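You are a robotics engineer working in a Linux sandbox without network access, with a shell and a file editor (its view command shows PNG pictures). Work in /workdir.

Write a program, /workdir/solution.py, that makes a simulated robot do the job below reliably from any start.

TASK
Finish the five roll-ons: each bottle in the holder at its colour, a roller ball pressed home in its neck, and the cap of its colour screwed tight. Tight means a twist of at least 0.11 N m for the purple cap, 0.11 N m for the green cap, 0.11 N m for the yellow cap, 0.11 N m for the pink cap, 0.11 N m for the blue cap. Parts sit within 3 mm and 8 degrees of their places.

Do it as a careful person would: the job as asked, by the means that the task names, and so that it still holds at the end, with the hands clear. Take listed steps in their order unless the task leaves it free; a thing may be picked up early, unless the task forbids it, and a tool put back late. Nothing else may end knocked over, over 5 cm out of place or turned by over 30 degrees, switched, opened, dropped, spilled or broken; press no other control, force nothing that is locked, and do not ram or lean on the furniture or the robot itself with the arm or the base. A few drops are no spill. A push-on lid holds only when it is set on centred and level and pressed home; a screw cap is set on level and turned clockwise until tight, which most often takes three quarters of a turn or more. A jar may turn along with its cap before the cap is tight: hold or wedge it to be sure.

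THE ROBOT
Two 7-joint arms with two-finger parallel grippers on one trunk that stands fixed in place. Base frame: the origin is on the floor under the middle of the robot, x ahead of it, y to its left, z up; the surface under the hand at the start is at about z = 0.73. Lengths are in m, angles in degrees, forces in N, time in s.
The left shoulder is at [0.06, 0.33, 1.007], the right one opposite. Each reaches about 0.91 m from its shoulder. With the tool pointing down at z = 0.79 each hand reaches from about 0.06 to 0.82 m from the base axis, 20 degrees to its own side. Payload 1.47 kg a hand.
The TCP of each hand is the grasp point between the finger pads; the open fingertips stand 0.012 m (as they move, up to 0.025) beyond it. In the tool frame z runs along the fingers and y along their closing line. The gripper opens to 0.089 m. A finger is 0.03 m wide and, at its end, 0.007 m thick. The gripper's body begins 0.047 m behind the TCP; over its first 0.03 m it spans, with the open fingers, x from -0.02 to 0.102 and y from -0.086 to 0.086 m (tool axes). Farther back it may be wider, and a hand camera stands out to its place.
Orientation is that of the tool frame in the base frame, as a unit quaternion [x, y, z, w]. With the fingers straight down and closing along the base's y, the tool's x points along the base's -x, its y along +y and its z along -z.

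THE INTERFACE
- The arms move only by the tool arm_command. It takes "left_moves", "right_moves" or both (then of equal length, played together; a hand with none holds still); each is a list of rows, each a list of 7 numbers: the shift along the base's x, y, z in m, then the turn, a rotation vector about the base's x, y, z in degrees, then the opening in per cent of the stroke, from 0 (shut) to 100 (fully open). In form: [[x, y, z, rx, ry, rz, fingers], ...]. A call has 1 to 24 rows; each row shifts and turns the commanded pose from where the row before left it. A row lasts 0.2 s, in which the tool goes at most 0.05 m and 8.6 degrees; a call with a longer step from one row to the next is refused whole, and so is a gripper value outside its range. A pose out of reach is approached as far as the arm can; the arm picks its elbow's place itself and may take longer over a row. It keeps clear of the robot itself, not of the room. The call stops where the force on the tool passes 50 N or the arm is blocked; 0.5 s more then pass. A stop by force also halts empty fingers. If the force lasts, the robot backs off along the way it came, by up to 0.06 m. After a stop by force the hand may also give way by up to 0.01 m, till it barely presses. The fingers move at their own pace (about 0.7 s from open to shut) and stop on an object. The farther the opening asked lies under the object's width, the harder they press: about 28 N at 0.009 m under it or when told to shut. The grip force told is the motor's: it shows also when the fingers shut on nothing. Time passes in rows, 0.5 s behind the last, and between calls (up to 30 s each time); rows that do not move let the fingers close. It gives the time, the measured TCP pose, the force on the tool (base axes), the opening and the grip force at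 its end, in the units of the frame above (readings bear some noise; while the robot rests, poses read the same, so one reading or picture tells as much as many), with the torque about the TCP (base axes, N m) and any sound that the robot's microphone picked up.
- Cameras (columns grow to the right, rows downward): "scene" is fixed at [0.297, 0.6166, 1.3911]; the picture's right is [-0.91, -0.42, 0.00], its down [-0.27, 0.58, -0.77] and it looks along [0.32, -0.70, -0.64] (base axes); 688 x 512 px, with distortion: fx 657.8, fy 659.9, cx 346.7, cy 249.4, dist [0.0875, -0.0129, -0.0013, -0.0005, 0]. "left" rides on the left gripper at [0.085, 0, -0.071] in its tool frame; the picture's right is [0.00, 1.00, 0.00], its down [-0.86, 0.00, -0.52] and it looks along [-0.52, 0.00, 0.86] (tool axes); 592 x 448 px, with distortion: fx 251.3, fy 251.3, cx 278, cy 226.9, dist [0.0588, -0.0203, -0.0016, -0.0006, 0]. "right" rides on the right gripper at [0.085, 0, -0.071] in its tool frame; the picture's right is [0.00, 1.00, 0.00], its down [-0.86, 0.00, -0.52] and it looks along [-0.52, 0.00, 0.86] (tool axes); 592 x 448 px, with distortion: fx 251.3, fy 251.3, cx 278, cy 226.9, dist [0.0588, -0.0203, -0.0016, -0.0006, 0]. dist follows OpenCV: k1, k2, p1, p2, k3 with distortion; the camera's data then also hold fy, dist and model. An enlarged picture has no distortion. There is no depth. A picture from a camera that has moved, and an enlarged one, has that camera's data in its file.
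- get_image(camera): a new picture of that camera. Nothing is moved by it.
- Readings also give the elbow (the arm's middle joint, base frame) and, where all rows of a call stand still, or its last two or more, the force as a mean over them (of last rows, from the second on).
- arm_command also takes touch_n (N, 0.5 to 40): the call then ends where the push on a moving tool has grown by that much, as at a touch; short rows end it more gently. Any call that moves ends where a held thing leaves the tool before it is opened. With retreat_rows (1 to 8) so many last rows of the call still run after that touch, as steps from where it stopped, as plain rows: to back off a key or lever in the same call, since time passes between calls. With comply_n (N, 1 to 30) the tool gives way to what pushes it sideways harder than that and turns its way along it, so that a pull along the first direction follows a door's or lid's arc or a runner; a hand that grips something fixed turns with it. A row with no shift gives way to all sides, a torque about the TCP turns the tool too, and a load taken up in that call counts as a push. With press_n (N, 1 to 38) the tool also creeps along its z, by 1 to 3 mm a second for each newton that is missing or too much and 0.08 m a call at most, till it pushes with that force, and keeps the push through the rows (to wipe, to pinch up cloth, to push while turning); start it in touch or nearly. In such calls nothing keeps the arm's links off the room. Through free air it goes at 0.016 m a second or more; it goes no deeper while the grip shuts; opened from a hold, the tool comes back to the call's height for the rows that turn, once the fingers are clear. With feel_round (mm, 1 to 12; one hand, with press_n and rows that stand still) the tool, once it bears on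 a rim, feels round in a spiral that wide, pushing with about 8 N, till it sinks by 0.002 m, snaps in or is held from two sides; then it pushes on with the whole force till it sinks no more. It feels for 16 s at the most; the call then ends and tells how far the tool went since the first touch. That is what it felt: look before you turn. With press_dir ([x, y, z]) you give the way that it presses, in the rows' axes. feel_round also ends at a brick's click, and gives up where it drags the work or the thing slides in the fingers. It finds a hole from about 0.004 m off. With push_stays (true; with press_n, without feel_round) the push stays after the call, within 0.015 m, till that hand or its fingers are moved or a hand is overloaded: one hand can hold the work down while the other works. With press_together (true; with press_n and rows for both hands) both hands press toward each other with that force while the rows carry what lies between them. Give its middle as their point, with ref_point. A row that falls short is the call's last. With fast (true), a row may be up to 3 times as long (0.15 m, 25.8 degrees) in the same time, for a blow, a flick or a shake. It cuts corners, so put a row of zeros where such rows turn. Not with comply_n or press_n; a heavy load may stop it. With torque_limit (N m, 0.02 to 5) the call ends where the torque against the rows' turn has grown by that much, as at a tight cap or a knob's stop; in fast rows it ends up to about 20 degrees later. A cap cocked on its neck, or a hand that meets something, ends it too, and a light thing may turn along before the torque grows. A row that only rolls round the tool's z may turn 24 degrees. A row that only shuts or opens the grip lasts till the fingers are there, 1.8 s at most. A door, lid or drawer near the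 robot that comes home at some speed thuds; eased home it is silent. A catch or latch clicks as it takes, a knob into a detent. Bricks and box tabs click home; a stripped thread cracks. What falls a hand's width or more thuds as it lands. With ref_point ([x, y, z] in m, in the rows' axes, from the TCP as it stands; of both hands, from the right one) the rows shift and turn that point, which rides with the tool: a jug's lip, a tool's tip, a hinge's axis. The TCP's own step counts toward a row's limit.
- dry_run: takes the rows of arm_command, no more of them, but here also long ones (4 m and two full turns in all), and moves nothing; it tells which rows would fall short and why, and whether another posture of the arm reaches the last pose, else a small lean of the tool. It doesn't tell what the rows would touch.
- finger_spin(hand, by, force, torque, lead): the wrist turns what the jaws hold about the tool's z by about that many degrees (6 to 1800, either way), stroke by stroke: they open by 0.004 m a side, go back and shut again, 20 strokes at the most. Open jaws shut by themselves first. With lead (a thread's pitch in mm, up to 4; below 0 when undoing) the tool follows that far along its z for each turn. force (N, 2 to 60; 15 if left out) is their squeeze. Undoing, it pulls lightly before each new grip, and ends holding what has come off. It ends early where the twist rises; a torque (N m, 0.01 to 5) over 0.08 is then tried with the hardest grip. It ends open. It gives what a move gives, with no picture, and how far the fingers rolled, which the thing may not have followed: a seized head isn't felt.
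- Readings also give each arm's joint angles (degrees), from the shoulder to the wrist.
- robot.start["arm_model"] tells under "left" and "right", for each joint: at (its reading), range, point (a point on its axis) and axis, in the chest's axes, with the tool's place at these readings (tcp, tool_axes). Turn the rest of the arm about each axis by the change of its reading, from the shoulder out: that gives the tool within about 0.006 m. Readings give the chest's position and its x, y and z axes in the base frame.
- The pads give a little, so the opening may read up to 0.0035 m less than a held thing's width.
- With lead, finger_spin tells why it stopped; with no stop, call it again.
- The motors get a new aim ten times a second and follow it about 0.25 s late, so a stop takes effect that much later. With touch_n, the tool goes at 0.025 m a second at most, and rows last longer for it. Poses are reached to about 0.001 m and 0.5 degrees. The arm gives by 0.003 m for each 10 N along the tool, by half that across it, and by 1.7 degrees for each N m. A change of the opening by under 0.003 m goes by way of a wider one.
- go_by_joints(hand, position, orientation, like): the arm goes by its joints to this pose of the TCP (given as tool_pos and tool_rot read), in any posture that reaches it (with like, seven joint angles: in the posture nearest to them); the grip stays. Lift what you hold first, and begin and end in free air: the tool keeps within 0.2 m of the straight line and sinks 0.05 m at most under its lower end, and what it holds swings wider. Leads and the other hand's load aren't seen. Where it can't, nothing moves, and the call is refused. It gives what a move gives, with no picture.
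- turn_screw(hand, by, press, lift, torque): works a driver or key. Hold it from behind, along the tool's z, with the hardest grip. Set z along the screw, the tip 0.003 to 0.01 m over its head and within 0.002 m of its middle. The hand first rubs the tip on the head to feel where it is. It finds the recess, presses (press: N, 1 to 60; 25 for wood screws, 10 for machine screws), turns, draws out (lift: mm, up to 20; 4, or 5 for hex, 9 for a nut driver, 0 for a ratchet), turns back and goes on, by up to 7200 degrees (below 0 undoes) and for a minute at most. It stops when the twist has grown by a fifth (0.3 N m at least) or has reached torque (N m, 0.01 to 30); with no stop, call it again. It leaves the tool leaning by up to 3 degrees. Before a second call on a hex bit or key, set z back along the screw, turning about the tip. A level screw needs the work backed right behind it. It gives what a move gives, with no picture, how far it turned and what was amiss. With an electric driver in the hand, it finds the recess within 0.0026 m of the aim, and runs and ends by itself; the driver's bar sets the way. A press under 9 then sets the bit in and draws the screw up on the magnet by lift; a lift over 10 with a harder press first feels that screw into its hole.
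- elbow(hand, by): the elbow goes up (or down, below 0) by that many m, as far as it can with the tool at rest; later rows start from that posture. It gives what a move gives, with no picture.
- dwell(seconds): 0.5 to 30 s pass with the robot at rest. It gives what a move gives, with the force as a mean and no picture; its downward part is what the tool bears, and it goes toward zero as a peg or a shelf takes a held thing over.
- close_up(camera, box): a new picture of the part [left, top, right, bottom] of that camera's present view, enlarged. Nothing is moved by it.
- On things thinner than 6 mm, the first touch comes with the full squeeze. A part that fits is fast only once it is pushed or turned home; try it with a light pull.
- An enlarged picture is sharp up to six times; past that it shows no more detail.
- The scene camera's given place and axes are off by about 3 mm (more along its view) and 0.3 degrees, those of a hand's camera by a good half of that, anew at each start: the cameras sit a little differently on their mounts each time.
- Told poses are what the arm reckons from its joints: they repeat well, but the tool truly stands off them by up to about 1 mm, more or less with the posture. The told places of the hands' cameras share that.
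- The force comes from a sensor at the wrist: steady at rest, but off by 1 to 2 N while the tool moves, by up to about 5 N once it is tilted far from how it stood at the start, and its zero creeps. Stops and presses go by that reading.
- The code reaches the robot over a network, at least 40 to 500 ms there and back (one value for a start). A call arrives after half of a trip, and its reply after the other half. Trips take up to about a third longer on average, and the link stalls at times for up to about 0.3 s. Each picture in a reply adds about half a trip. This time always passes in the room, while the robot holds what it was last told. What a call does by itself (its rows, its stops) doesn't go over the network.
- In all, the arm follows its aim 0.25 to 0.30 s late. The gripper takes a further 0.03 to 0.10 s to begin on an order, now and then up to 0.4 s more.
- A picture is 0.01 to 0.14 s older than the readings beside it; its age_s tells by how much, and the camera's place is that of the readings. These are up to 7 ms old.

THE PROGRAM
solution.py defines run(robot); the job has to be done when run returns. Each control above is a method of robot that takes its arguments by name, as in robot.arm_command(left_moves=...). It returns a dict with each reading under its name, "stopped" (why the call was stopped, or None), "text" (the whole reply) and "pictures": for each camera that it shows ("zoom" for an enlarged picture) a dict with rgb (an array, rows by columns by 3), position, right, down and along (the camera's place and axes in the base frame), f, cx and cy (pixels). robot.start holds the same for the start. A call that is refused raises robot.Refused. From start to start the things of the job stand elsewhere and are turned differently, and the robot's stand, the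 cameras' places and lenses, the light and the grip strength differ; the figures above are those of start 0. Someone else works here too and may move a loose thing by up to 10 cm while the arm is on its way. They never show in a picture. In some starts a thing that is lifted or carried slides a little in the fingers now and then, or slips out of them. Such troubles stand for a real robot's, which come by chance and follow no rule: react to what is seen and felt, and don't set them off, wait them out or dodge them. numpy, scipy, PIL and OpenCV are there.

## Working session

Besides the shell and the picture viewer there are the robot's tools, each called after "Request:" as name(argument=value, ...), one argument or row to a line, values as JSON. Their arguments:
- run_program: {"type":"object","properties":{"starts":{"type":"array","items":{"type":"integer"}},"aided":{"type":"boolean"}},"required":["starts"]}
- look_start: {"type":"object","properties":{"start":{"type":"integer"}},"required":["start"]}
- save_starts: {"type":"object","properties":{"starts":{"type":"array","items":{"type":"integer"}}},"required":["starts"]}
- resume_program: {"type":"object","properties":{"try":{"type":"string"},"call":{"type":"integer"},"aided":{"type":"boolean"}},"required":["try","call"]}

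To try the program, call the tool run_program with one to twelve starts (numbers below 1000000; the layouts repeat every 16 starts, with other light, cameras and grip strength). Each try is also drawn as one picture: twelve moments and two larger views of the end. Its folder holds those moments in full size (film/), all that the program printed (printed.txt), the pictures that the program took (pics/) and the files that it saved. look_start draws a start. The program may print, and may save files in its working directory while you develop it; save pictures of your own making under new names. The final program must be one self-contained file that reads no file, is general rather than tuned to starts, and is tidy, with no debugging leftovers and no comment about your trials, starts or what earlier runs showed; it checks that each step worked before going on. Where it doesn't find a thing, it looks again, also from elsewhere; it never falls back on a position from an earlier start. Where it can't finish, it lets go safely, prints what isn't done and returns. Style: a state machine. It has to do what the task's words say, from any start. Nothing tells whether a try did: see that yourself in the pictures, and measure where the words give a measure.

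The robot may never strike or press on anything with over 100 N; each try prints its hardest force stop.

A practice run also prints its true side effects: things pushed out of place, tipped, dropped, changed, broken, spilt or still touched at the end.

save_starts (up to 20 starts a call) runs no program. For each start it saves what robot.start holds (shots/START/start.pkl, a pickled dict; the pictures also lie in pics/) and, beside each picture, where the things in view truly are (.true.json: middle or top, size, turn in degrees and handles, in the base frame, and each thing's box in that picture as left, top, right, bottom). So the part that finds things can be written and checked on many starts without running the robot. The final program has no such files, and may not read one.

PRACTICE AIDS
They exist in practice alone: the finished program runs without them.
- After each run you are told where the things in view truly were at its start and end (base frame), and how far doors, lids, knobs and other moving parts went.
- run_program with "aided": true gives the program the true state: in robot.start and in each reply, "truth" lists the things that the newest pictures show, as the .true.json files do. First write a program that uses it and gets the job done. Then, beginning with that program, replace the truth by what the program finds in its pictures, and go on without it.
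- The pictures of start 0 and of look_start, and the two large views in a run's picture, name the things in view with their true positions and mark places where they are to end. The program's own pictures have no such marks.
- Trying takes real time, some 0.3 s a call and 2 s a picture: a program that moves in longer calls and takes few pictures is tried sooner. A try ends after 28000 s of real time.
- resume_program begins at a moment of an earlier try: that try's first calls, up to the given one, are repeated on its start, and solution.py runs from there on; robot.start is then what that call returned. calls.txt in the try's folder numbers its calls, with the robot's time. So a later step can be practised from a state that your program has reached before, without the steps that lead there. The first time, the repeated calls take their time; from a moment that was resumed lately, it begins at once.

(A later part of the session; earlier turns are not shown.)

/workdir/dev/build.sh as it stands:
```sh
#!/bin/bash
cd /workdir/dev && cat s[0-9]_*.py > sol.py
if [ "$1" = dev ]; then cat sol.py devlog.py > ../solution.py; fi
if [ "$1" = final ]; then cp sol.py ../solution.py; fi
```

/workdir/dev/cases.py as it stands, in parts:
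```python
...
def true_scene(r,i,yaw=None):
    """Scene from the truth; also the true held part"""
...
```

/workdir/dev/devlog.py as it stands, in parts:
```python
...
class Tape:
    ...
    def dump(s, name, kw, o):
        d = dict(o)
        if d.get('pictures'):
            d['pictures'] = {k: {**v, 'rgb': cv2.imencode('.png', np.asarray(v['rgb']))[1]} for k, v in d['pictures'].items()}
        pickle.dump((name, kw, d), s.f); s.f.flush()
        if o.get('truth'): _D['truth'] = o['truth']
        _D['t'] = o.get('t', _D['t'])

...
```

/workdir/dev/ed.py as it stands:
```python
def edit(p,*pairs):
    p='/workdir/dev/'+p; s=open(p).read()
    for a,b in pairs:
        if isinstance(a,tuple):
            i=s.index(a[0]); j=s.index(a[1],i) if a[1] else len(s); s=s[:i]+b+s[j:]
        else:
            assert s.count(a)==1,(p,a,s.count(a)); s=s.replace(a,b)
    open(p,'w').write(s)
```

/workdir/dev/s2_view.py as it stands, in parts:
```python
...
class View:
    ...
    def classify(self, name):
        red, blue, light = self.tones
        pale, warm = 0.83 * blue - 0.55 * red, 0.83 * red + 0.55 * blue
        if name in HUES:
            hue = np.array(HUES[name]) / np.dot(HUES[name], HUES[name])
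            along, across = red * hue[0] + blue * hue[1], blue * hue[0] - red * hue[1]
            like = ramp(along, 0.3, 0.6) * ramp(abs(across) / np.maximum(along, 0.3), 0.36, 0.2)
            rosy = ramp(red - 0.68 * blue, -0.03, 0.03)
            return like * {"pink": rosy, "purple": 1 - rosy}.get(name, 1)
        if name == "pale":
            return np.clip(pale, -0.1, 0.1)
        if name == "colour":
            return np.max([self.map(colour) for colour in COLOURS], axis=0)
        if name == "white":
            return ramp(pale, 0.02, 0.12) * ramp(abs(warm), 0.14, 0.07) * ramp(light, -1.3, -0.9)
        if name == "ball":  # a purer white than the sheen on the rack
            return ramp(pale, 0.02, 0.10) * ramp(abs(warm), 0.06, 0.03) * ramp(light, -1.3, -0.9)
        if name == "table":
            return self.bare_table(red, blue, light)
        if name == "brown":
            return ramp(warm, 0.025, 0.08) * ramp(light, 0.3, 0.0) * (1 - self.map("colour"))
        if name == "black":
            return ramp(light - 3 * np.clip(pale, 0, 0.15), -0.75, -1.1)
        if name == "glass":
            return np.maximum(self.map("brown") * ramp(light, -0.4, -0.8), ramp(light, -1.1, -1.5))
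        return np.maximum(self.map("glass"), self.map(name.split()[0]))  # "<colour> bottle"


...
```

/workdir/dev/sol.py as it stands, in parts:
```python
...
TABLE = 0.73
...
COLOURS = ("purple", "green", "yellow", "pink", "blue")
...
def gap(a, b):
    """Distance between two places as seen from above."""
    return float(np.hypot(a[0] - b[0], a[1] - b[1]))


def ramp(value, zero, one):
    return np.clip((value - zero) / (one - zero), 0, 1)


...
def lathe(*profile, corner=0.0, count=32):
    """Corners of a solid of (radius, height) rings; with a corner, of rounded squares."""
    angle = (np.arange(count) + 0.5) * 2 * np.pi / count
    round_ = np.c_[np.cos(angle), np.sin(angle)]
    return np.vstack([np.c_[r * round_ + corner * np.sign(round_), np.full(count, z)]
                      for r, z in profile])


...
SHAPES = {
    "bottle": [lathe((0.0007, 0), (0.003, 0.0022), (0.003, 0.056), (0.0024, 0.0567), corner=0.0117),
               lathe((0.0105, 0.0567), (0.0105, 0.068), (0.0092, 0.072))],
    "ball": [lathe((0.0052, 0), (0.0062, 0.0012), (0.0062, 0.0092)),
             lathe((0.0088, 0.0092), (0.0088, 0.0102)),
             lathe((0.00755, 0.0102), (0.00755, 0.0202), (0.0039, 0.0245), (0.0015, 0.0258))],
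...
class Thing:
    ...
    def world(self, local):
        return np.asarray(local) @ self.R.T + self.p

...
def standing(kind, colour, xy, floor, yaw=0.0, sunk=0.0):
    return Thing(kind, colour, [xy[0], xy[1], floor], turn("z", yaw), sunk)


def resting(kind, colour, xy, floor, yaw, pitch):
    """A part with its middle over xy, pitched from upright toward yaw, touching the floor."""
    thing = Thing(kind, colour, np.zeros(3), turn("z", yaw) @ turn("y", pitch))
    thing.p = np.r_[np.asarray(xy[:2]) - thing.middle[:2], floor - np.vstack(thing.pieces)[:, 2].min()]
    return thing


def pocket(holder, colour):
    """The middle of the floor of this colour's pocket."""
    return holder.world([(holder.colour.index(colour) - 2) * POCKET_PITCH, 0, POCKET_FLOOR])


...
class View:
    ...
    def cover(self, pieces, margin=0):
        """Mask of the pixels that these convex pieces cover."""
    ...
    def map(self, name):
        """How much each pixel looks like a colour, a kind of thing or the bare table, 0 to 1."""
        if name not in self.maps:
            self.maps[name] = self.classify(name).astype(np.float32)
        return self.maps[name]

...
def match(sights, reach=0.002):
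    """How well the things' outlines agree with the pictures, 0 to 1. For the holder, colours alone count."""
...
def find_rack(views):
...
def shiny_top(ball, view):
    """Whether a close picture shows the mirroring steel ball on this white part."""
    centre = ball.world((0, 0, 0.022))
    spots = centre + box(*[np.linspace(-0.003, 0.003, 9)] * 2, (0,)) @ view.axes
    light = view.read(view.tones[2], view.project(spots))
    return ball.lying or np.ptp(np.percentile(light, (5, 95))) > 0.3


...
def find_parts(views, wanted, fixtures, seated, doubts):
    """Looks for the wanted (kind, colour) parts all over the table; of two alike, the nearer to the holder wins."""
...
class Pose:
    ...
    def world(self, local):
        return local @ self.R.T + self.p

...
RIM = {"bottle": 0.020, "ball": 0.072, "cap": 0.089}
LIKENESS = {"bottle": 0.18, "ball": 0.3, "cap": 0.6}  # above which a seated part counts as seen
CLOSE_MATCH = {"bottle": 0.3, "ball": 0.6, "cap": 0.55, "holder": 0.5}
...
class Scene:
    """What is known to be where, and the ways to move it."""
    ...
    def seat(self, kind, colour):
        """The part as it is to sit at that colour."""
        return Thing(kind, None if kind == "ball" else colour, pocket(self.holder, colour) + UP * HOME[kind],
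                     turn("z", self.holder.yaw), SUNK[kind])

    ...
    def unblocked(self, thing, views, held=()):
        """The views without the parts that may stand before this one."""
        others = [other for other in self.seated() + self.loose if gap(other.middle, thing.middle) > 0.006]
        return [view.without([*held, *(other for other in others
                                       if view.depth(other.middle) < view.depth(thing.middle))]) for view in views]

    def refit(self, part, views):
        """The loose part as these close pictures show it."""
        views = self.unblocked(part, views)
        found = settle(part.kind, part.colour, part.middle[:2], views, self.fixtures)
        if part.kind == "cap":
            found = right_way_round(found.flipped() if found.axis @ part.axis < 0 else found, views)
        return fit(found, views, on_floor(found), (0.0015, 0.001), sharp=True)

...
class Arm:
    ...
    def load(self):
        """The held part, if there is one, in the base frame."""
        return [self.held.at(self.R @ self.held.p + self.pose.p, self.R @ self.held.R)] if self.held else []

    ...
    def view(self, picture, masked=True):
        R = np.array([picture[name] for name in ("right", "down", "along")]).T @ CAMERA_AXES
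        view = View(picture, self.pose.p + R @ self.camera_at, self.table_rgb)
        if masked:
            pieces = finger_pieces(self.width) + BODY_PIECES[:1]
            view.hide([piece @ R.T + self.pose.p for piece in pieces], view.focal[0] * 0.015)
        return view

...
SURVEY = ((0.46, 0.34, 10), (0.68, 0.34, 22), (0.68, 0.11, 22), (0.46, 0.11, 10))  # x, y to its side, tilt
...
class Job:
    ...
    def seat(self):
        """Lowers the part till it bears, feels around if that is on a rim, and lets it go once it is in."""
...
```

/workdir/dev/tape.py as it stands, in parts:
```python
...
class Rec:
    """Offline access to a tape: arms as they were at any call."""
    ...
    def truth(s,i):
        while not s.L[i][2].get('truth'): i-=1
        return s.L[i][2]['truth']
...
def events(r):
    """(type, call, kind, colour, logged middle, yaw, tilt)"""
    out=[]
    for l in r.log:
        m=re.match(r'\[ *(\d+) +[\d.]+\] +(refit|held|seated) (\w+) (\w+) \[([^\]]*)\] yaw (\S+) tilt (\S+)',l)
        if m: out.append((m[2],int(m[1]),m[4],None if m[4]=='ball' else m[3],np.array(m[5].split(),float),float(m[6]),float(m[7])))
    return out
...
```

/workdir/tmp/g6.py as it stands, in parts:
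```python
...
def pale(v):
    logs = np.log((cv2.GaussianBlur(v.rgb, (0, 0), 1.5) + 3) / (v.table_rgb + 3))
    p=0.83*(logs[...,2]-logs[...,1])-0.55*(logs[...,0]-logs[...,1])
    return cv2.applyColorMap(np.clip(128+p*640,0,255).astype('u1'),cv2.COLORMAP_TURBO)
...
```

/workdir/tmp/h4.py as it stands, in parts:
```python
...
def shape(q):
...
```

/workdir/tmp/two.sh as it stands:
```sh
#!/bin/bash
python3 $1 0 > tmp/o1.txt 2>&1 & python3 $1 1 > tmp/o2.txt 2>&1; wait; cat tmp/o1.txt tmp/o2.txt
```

View /workdir/tmp/a.png

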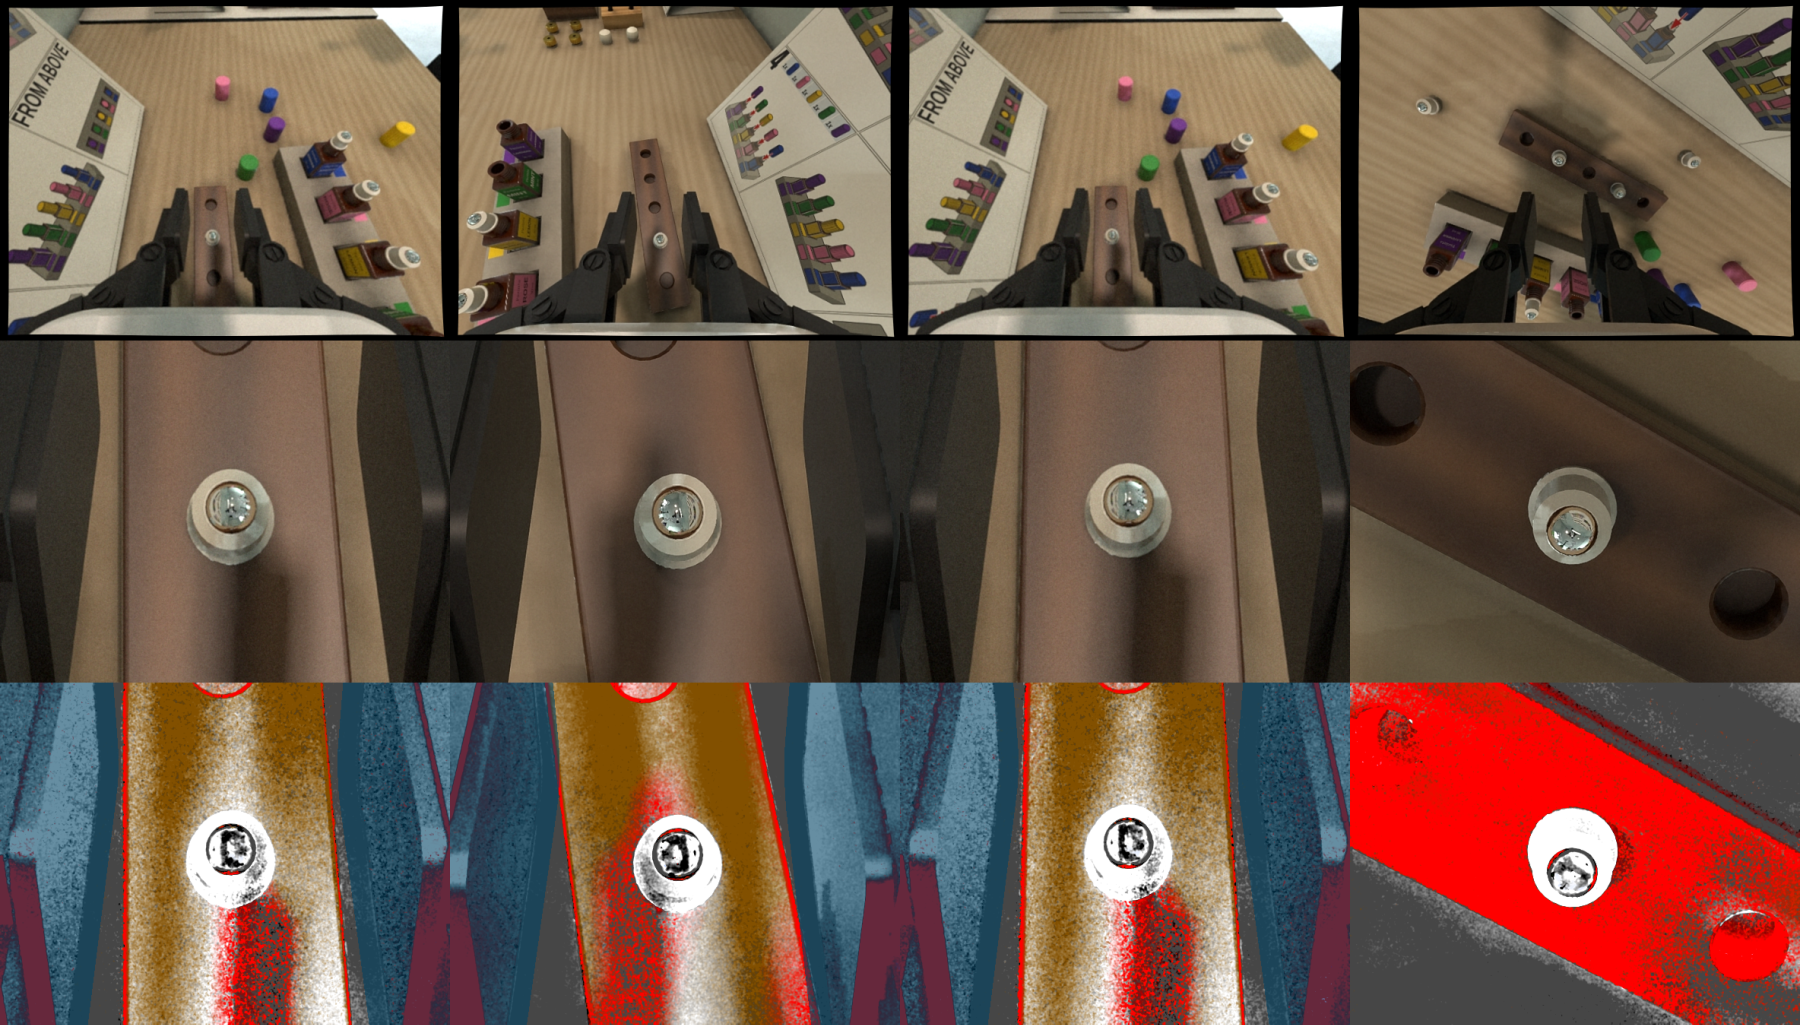

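```bash
cd /workdir && sed -n 160,200p runs/019_start52/dev.txt | grep -v "cap \[" | cut -c1-200; cat > tmp/k1.py <<'EOF'
import sys; sys.path.insert(0,'/workdir/dev')
from cases import *
ims=[]
for a in sys.argv[1:]:
    run,i=a.split(':'); r=Rec(run); i=int(i); col=[]
    v=r.view(i); red,blue,light=v.tones; pale,warm=.83*blue-.55*red,.83*red+.55*blue
    g=lambda m,lo,hi:cv2.cvtColor((np.clip((m-lo)/(hi-lo),0,1)*255).astype(np.uint8),cv2.COLOR_GRAY2BGR)
    ims.append(np.vstack([bgr(v),g(v.map('ball'),0,1),g(warm,-.2,.2),g(pale,-.1,.3)]))
    print(a,v.table_rgb)
im=np.hstack(ims); cv2.imwrite('tmp/a.png',cv2.resize(im,None,fx=min(1,1700/im.shape[1]),fy=min(1,1700/im.shape[1]),interpolation=cv2.INTER_AREA))
EOF
python3 tmp/k1.py 019_start50:263 019_start50:292 019_start52:211 019_start52:215 019_start52:237
```

```text
[ 202  321.3] SEAT purple left
[ 204  325.1]     arm_command 5  [] [0.5158, -0.1066, 0.8572] [0.1, 0.0, 0.4] 0.0147
[ 205  329.2]     arm_command 20 stopped in row 18 (left hand): the force on the tool changed by as much as was asked; the  ['heard: snap'] [0.5163, -0.1075, 0.843] [-0.1, -0.6, 1.1] 0.0147
[ 205  329.2]     let go [ 0.7 -1.2  0.1] w 0.0147
[ 207  331.8] CHECK purple left
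[ 211  334.9]      holder [ 0.4585 -0.0086  0.7298] yaw -239.2 score 0.95
[ 211  334.9]     count 1 [0.81, 0.28, 0.0]
[ 215  339.8]      holder [ 0.4585 -0.0089  0.7295] yaw -239.1 score 0.63
[ 215  339.8]     count 1 [0.72, 0.22, 0.0]
[ 215  339.8]   !! Trouble the purple stack has 1 parts, not 2
[ 215  339.8] RECOVER purple left
[ 215  339.8] SURVEY purple left
[ 233  370.6]      holder [ 0.4588 -0.0081  0.73  ] yaw -239.3 score 0.71
[ 233  370.6]      roller ball [0.7364 0.0046 0.743 ] yaw 0 tilt 0.0 score 0.96
[ 233  370.6]      roller ball [ 0.7243 -0.045   0.743 ] yaw 0 tilt 0.0 score 0.94
[ 233  370.6]      roller ball [ 0.7278 -0.1309  0.743 ] yaw 0 tilt 0.0 score 0.95
[ 233  370.6]      roller ball [ 0.6314 -0.218   0.743 ] yaw 0 tilt 0.0 score 0.93
[ 233  370.6]      roller ball [0.9212 0.5999 0.7384] yaw -125 tilt 97.0 score 0.76
[ 233  370.6] CHECK purple right
[ 237  379.6]      holder [ 0.4583 -0.0093  0.7298] yaw -239.4 score 0.87
[ 237  379.6]     count 2 [0.88, 0.73, 0.0]
[ 237  379.6]   !! Trouble the purple stack has 2 parts, not 1
[ 237  379.6] RECOVER purple right
[ 237  379.6] SURVEY purple right
[ 248  398.4]      elbow [-7.0, -44.1, -14.8, 146.8, -10.7, 76.5, -15.0]
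[ 256  409.8]      holder [ 0.4587 -0.008   0.73  ] yaw -239.3 score 0.75
[ 256  409.8]      roller ball [ 0.7277 -0.1302  0.743 ] yaw 0 tilt 0.0 score 0.94
[ 256  409.8]      roller ball [ 0.7241 -0.045   0.743 ] yaw 0 tilt 0.0 score 0.93
[ 256  409.8]      roller ball [0.7361 0.0044 0.743 ] yaw 0 tilt 0.0 score 0.93
[ 256  409.8]      roller ball [ 0.632  -0.2182  0.743 ] yaw 0 tilt 0.0 score 0.87
[ 256  409.8] CHECK purple left
019_start50:263 [117.7871  99.0575  74.0061]
019_start50:292 [138.8179 116.7376  88.0113]
019_start52:211 [133.6865 116.9407  91.7874]
019_start52:215 [133.6865 116.9407  91.7874]
019_start52:237 [127.1894 109.3862  84.4753]
```

View /workdir/tmp/a.png

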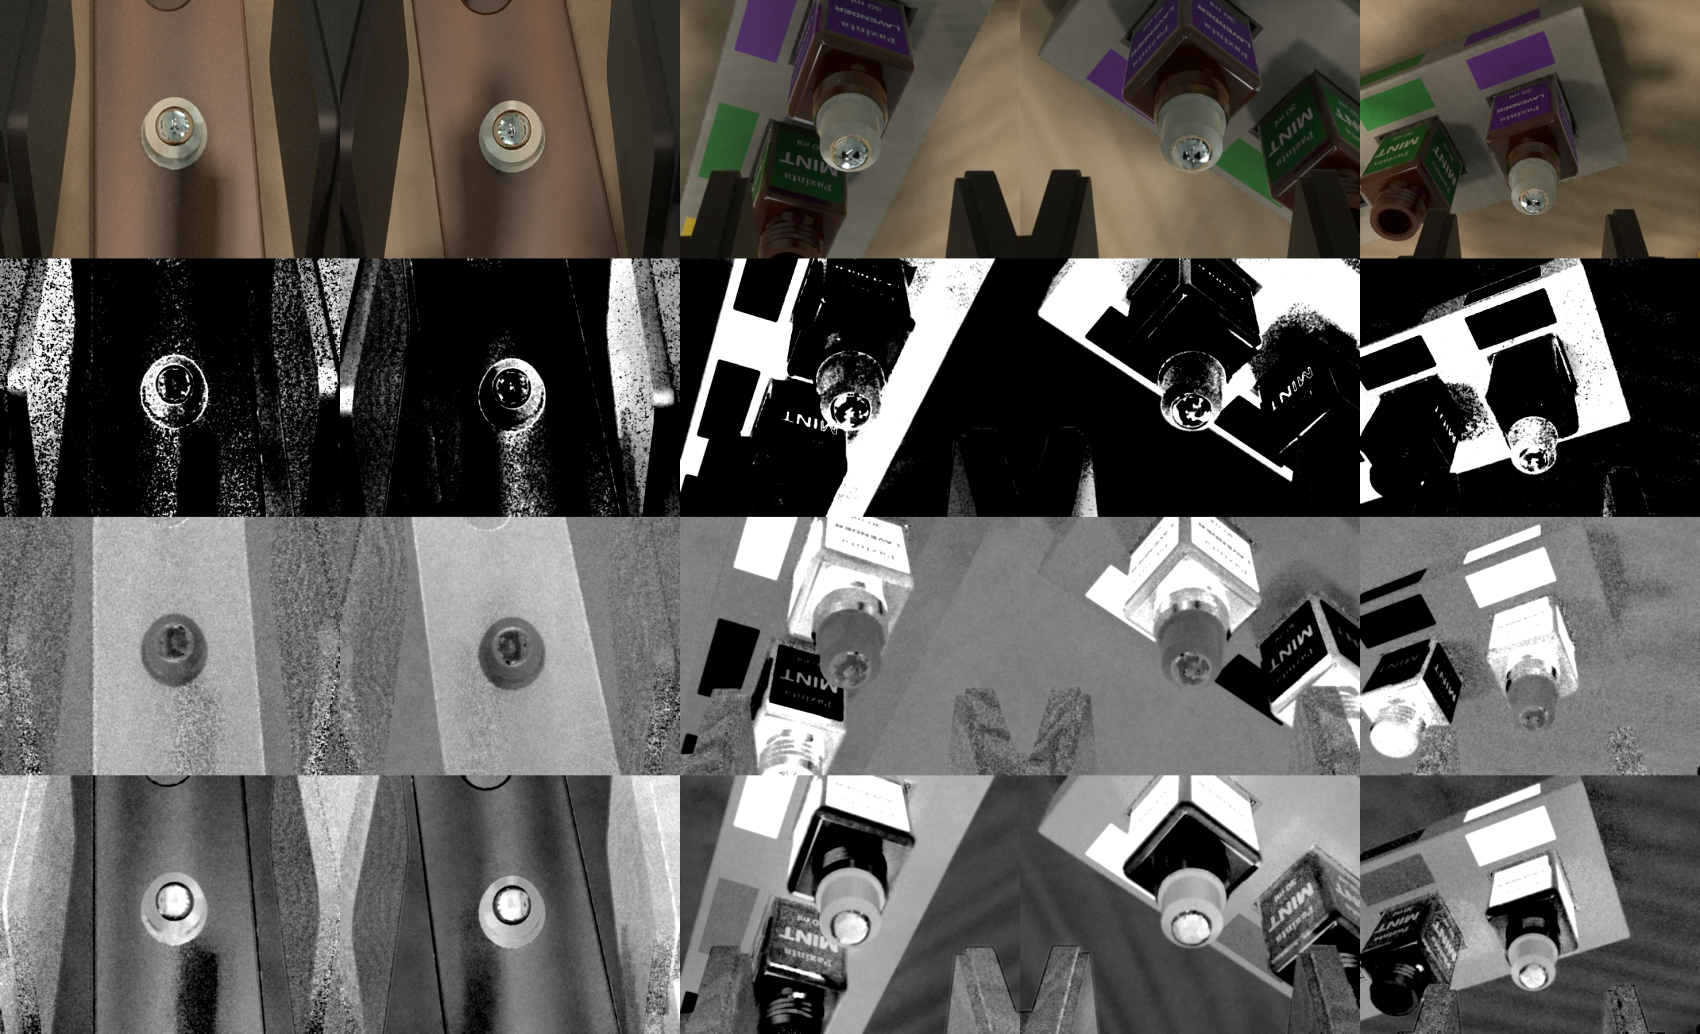

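```bash
cd /workdir && cat > tmp/k2.py <<'EOF'
import sys,time; sys.path.insert(0,'/workdir/dev')
from cases import *
import sol
RUNS=[x.split('/')[-1] for x in sorted(glob.glob('/workdir/runs/01[14689]_*'))][int(sys.argv[1])::2]; out=[]
for run in RUNS:
    try: r=Rec(run); E=events(r)
    except Exception as e: print(run,e); continue
    for e in E:
        if e[2]!='ball' or e[0]=='held': continue
        i=e[1]
        if r.L[i][0]!='close_up': continue
        v=r.view(i); b=standing('ball',None,e[4],e[4][2]-.013) if e[6]<45 else resting('ball',None,e[4],e[4][2]-.0084,e[5],97)
        m=v.cover([b.world(lathe((0.007,0.0105),(0.007,0.016)))])&~v.cover([b.world(lathe((0.006,0.02),(0.006,0.026)))])&(v.clear>.9)
        if m.sum()<30: continue
        red,blue,light=v.tones; pale,warm=.83*blue-.55*red,.83*red+.55*blue
        out.append((run,i,e[0],np.median(warm[m]),np.median(pale[m]),np.median(light[m])))
pickle.dump(out,open(f'tmp/k2_{sys.argv[1]}.pkl','wb'))
EOF
time tmp/two.sh tmp/k2.py; cat > /tmp/q.py <<'EOF'
import pickle,numpy as np
np.set_printoptions(precision=3,suppress=True,linewidth=200)
O=pickle.load(open('tmp/k2_0.pkl','rb'))+pickle.load(open('tmp/k2_1.pkl','rb'))
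for k in ('refit','seated'):
    A=np.array([o[3:] for o in O if o[2]==k]); print(k,len(A)); print(np.percentile(A,[0,1,5,25,50,75,95,99,100],axis=0).T)
print([(o[0],o[1],round(float(o[3]),3)) for o in O if o[3]>0.02 or o[3]<-0.07])
print([(o[0],o[1],round(float(o[4]),3)) for o in O if o[4]<0.07])
EOF
python3 /tmp/q.py
```

```text
refit 311
[[-0.071 -0.052 -0.027 -0.015 -0.01  -0.005 -0.     0.003  0.01 ]
 [ 0.005  0.043  0.071  0.106  0.132  0.143  0.168  0.208  0.215]
 [-0.69  -0.592 -0.472 -0.298 -0.143  0.067  0.323  0.446  0.532]]
seated 419
[[-0.057 -0.048 -0.041 -0.023 -0.015 -0.007  0.005  0.01   0.6  ]
 [ 0.035  0.055  0.07   0.097  0.117  0.135  0.15   0.175  0.181]
 [-0.559 -0.444 -0.4   -0.292 -0.199 -0.104  0.068  0.206  0.492]]
[('018_start42', 1069, 0.024), ('019_start50', 292, -0.071), ('011_start3', 557, 0.6), ('016_start31', 399, 0.405)]
[('011_start0', 390, 0.005), ('011_start2', 386, 0.066), ('011_start6', 212, 0.069), ('014_start10', 198, 0.056), ('014_start10', 404, 0.067), ('014_start12', 161, 0.042), ('014_start14', 207, 0.067), ('014_start14', 253, 0.054), ('014_start14', 276, 0.069), ('014_start14', 489, 0.055), ('016_start26', 176, 0.063), ('016_start26', 198, 0.054), ('016_start30', 197, 0.07), ('018_start44', 158, 0.05), ('011_start3', 159, 0.061), ('011_start3', 180, 0.064), ('011_start3', 231, 0.032), ('011_start3', 405, 0.034), ('014_start11', 179, 0.064), ('014_start13', 269, 0.065), ('014_start13', 314, 0.057), ('014_start9', 161, 0.058), ('014_start9', 178, 0.055), ('016_start31', 399, 0.035), ('018_start41', 582, 0.068), ('018_start46', 307, 0.05), ('018_start46', 342, 0.051), ('018_start46', 359, 0.054), ('018_start46', 659, 0.062), ('019_start49', 243, 0.068), ('019_start49', 301, 0.064), ('019_start51', 160, 0.064), ('019_start51',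 181, 0.065), ('019_start53', 181, 0.063)]
real	0m19.254s
user	0m30.326s
sys	0m3.497s
```

```bash
cd /workdir && cat > tmp/k3.py <<'EOF'
"""cache of ball cases: surveys and close looks with truth"""
import sys,time; sys.path.insert(0,'/workdir/dev')
from cases import *
import sol
def surveys(r):
    out=[]; start=None
    for l in r.log:
        m=re.match(r'\[ *(\d+) +[\d.]+\] SURVEY',l)
        if m: start=int(m[1])
        m=re.match(r'\[ *(\d+) +[\d.]+\] +holder \[([^\]]*)\] yaw (\S+)',l)
        if m and start is not None:
            I=[i for i in range(start+1,int(m[1])+1) if r.L[i][0]=='get_image' and r.L[i+1][0]!='close_up' or i==int(m[1])]
            out.append((I,np.array(m[2].split(),float),float(m[3]))); start=None
    return out
VAR={'old':lambda p,w,l:ramp(p,.02,.10)*ramp(abs(w),.06,.03)*ramp(l,-1.3,-.9),
 'A':lambda p,w,l:ramp(p,.02,.10)*ramp(w,.06,.03)*ramp(w,-.14,-.09)*ramp(l,-1.3,-.9),
 'B':lambda p,w,l:ramp(p,.02,.07)*ramp(w,.045,.02)*ramp(w,-.14,-.09)*ramp(l,-1.3,-.9),
 'C':lambda p,w,l:ramp(p-.5*w,.025,.08)*ramp(w,.045,.02)*ramp(w,-.14,-.09)*ramp(l,-1.1,-.8)}
def setvar(n,V):
    for v in V:
        red,blue,light=v.tones; v.maps['ball']=VAR[n](.83*blue-.55*red,.83*red+.55*blue,light).astype(np.float32)
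if __name__=='__main__':
  RUNS=[x.split('/')[-1] for x in sorted(glob.glob('/workdir/runs/01[14678]_*'))+['/019_start50','/019_start52']][int(sys.argv[1])::2]; out=[]
  for run in RUNS:
    r=Rec(run); E=events(r); S=surveys(r); racks=[]; aided=bool(r.L[0][2].get('truth'))
    for k,(I,hp,hy) in enumerate(S):
        if k>2 and aided: racks.append((I[-1],None)); continue
        V=[r.view(i) for i in I]; holder=standing('holder',list(COLOURS),hp,TABLE,hy); rack=find_rack(V); racks.append((I[-1],[t for t in (holder,rack) if t]))
        if aided:
            T=[]
            for i in I:
                for t in r.truth(i):
                    if t['name']=='roller ball' and t['centre'][2]<0.8 and all(gap(t['centre'],u['centre'])>.005 for u in T): T.append(t)
            sc,_=true_scene(r,I[-1],hy); seated=sc.seated()
        elif run=='019_start50' and k in(0,1,2,3,8,9,10):
            T=[dict(centre=[.67,-.102,.75],tilt=0)]+([dict(centre=[.721,-.072,.738],tilt=97)] if k in(1,2,3) else [dict(centre=c,tilt=0) for c in([.649,.131,.743],[.67,-.018,.75],[.611,-.02,.743],[.744,-.157,.743])] if k==0 else [])
            seated=[standing('bottle',c,pocket(holder,c),.742,hy) for c in COLOURS]*(k>0)
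        else: continue
        if not T: continue
        res={}
        for n in VAR:
            setvar(n,V); F=find_parts(V,[('ball',None)]*len(T),racks[-1][1],seated,[])
            res[n]=[]
            for t in T:
                f=min(F,key=lambda f:gap(f.middle,t['centre']),default=None)
                res[n].append((gap(f.middle,t['centre']),f.score,f.lying!=(45<t['tilt']<135)) if f and gap(f.middle,t['centre'])<.012 else (1,0,0))
        out.append(('survey',run,I[-1],res))
    for e in E:
        if e[2]!='ball' or e[0]!='refit': continue
        i=e[1]; fx=[f for j,f in racks if j<=i][-1]
        if fx is None: continue
        V=[r.view(i-1),r.view(i)]
        if aided:
            sc,_=true_scene(r,i,fx[0].yaw); t=min([t for t in r.truth(i) if t['name']=='roller ball'],key=lambda t:gap(t['centre'],e[4]),default=None)
            if t and gap(t['centre'],e[4])>.02: t=None
        else:
            sc=Scene(); t=None if e[4][1]>.3 else dict(centre=[.67,-.102,.75],tilt=0) if gap(e[4],(.67,-.102))<.01 else dict(centre=e[4],tilt=e[6])
        sc.holder,sc.rack=fx[0],(fx+[None])[1]; res={}
        for n in VAR:
            setvar(n,V); f=sc.refit(standing('ball',None,e[4],e[4][2]-.013),V)
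            res[n]=[(gap(f.middle,t['centre']),f.score,f.lying!=(45<t['tilt']<135))] if t else [(1,f.score*shiny_top(f,V[1]),0)]
        out.append(('close' if t else 'decoy',run,i,res))
    pickle.dump(out,open(f'tmp/k3_{sys.argv[1]}.pkl','wb'))
EOF
cat > /tmp/q.py <<'EOF'
import pickle,numpy as np
np.set_printoptions(precision=2,suppress=True,linewidth=200)
O=pickle.load(open('tmp/k3_0.pkl','rb'))+pickle.load(open('tmp/k3_1.pkl','rb'))
for k in ('survey','close','decoy'):
  for n in O[0][3]:
    A=np.array([x for o in O if o[0]==k for x in o[3][n]],float); ok=A[:,0]<1
    if k=='decoy': print(k,n,A[:,1]); continue
    print(k,n,len(A),'missed',(~ok).sum(),'wrong pose',int(A[:,2].sum()),'err',np.percentile(A[ok,0],[50,95,100])*1000,'score',np.percentile(A[ok,1],[0,1,5,25,50]))
    print('     ',[(o[1][:3]+o[1][9:],o[2],round(float(x[1]),2),'miss' if x[0]==1 else 'pose' if x[2] else '') for o in O if o[0]==k for x in o[3][n] if x[0]==1 or x[2] or x[1]<.6])
EOF
time tmp/two.sh tmp/k3.py; python3 /tmp/q.py
```

```text
survey old 382 missed 2 wrong pose 7 err [1.11 2.33 4.38] score [0.65 0.69 0.74 0.84 0.89]
      [('01842', 59, 0.75, 'pose'), ('01844', 185, 0.0, 'miss'), ('01844', 220, 0.0, 'miss'), ('01950', 29, 0.69, 'pose'), ('01950', 287, 0.79, 'pose'), ('01950', 483, 0.8, 'pose'), ('01950', 514, 0.73, 'pose'), ('0111', 36, 0.84, 'pose'), ('01843', 199, 0.72, 'pose')]
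survey A 382 missed 2 wrong pose 3 err [1.09 2.33 4.31] score [0.67 0.71 0.78 0.86 0.91]
      [('01842', 59, 0.75, 'pose'), ('01844', 185, 0.0, 'miss'), ('01844', 220, 0.0, 'miss'), ('0111', 36, 0.84, 'pose'), ('01843', 199, 0.72, 'pose')]
survey B 382 missed 2 wrong pose 3 err [1.16 2.38 4.84] score [0.62 0.68 0.77 0.85 0.91]
      [('01842', 59, 0.7, 'pose'), ('01844', 185, 0.0, 'miss'), ('01844', 220, 0.0, 'miss'), ('0111', 36, 0.79, 'pose'), ('01843', 199, 0.7, 'pose')]
survey C 382 missed 2 wrong pose 3 err [1.11 2.23 4.64] score [0.66 0.72 0.81 0.89 0.93]
      [('01842', 59, 0.74, 'pose'), ('01844', 185, 0.0, 'miss'), ('01844', 220, 0.0, 'miss'), ('0111', 36, 0.82, 'pose'), ('01843', 199, 0.72, 'pose')]
close old 202 missed 0 wrong pose 3 err [0.64 1.73 3.28] score [0.22 0.26 0.69 0.86 0.92]
      [('01950', 263, 0.26, 'pose'), ('01950', 292, 0.3, ''), ('01950', 493, 0.26, 'pose'), ('01950', 523, 0.22, 'pose')]
close A 202 missed 0 wrong pose 0 err [0.64 1.64 2.61] score [0.66 0.69 0.76 0.88 0.93]
      []
close B 202 missed 0 wrong pose 0 err [0.64 1.64 2.61] score [0.68 0.73 0.84 0.9  0.95]
      []
close C 202 missed 0 wrong pose 0 err [0.64 1.64 2.62] score [0.75 0.76 0.84 0.91 0.96]
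      []
decoy old [-0.    0.5   0.44  0.46  0.4 ]
decoy A [-0.    0.    0.53  0.48  0.46]
decoy B [-0.    0.52  0.53  0.48  0.4 ]
decoy C [0.   0.52 0.49 0.49 0.45]
real	7m0.576s
user	12m49.937s
sys	0m4.280s
```

```bash
cd /workdir/dev && cat > /tmp/e.py <<'EOF'
from ed import edit
edit('s2_view.py',
('''        if name == "ball":  # a purer white than the sheen on the rack
            return ramp(pale, 0.02, 0.10) * ramp(abs(warm), 0.06, 0.03) * ramp(light, -1.3, -0.9)
''','''        if name == "ball":  # a cooler white than the sheen on the rack
            cool = ramp(warm, 0.045, 0.02) * ramp(warm, -0.14, -0.09)
            return cool * ramp(pale - warm / 2, 0.025, 0.08) * ramp(light, -1.1, -0.8)
'''))
EOF
PYTHONPATH=. python3 /tmp/e.py && ./build.sh dev && cd .. && cat > tmp/k4.py <<'EOF'
import sys,time; sys.path.insert(0,'/workdir/dev')
from cases import *
RUNS=[x.split('/')[-1] for x in sorted(glob.glob('/workdir/runs/01[146789]_*'))][int(sys.argv[1])::2]; out=[]
def like(part,views,pieces,name):
    return float(np.concatenate([np.zeros(1)]+[v.map(name)[v.cover(map(part.world,pieces))&(v.clear>.9)] for v in views]).mean())
for run in RUNS:
    r=Rec(run); aided=bool(r.L[0][2].get('truth')); state=None; seen=set(); filled=dict.fromkeys(COLOURS,0)
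    for l in r.log:
        m=re.match(r'\[ *(\d+) +[\d.]+\] ([A-Z_]+) (\w+) (\w+)$',l)
        if m: state=(m[2],m[3])
        if 'let go' in l and state[0]=='SEAT' and not aided: filled[state[1]]+=1
        m=re.match(r'\[ *(\d+) +[\d.]+\] +holder \[([^\]]*)\] yaw (\S+)',l)
        if not(m and state[0]=='CHECK'): continue
        i,col=int(m[1]),state[1]
        if aided: sc,_=true_scene(r,i,float(m[3]))
        else: sc=Scene(); sc.filled=dict(filled)
        p=np.array(m[2].split(),float); sc.holder=standing('holder',list(COLOURS),p,p[2],float(m[3]))
        n=sc.filled[col]
        if n not in(1,2): continue
        V=[r.view(i-1),r.view(i)]; b=sc.seat('ball',col); U=sc.unblocked(b,V); fl=SHAPES['ball'][1:2]
        out.append((run,i,n,[like(b,U,fl,'ball'),1-like(b,U,fl,'glass'),like(b,U,fl,'white')]))
pickle.dump(out,open(f'tmp/k4_{sys.argv[1]}.pkl','wb'))
EOF
time tmp/two.sh tmp/k4.py; cat > /tmp/q.py <<'EOF'
import pickle,numpy as np
np.set_printoptions(precision=2,suppress=True,linewidth=200)
O=pickle.load(open('tmp/k4_0.pkl','rb'))+pickle.load(open('tmp/k4_1.pkl','rb'))
for n in (1,2):
    A=np.array([o[3] for o in O if o[2]==n]); print(n,len(A)); print(np.percentile(A,[0,1,5,50,95,99,100],axis=0).T)
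for o in O:
    if (o[2]==1 and (o[3][0]>.2 or o[3][1]>.5)) or (o[2]==2 and (o[3][0]<.5 or o[3][1]<.75)): print(o[:3],np.array(o[3]))
EOF
python3 /tmp/q.py
```

```text
1 283
[[0.   0.   0.   0.01 0.05 0.45 0.65]
 [0.   0.   0.01 0.06 0.13 0.69 0.75]
 [0.   0.   0.   0.02 0.08 0.33 0.63]]
2 244
[[0.64 0.71 0.77 0.91 0.96 0.97 0.97]
 [0.85 0.9  0.94 0.99 1.   1.   1.  ]
 [0.49 0.59 0.64 0.83 0.94 0.96 0.96]]
('018_start42', 931, 1) [0.65 0.72 0.45]
('018_start42', 955, 1) [0.62 0.75 0.63]
('018_start46', 395, 1) [0.42 0.68 0.31]
('018_start46', 418, 1) [0.55 0.71 0.42]
real	2m18.379s
user	4m25.682s
sys	0m3.755s
```

```bash
cd /workdir/dev && sed -i 's/LIKENESS = {"bottle": 0.18, "ball": 0.3,/LIKENESS = {"bottle": 0.18, "ball": 0.35,/' s6_scene.py && ./build.sh dev && grep -n "^LIKENESS" sol.py && cd .. && python3 -c "import solution"
```

```text
1016:LIKENESS = {"bottle": 0.18, "ball": 0.35, "cap": 0.6}  # above which a seated part counts as seen
```

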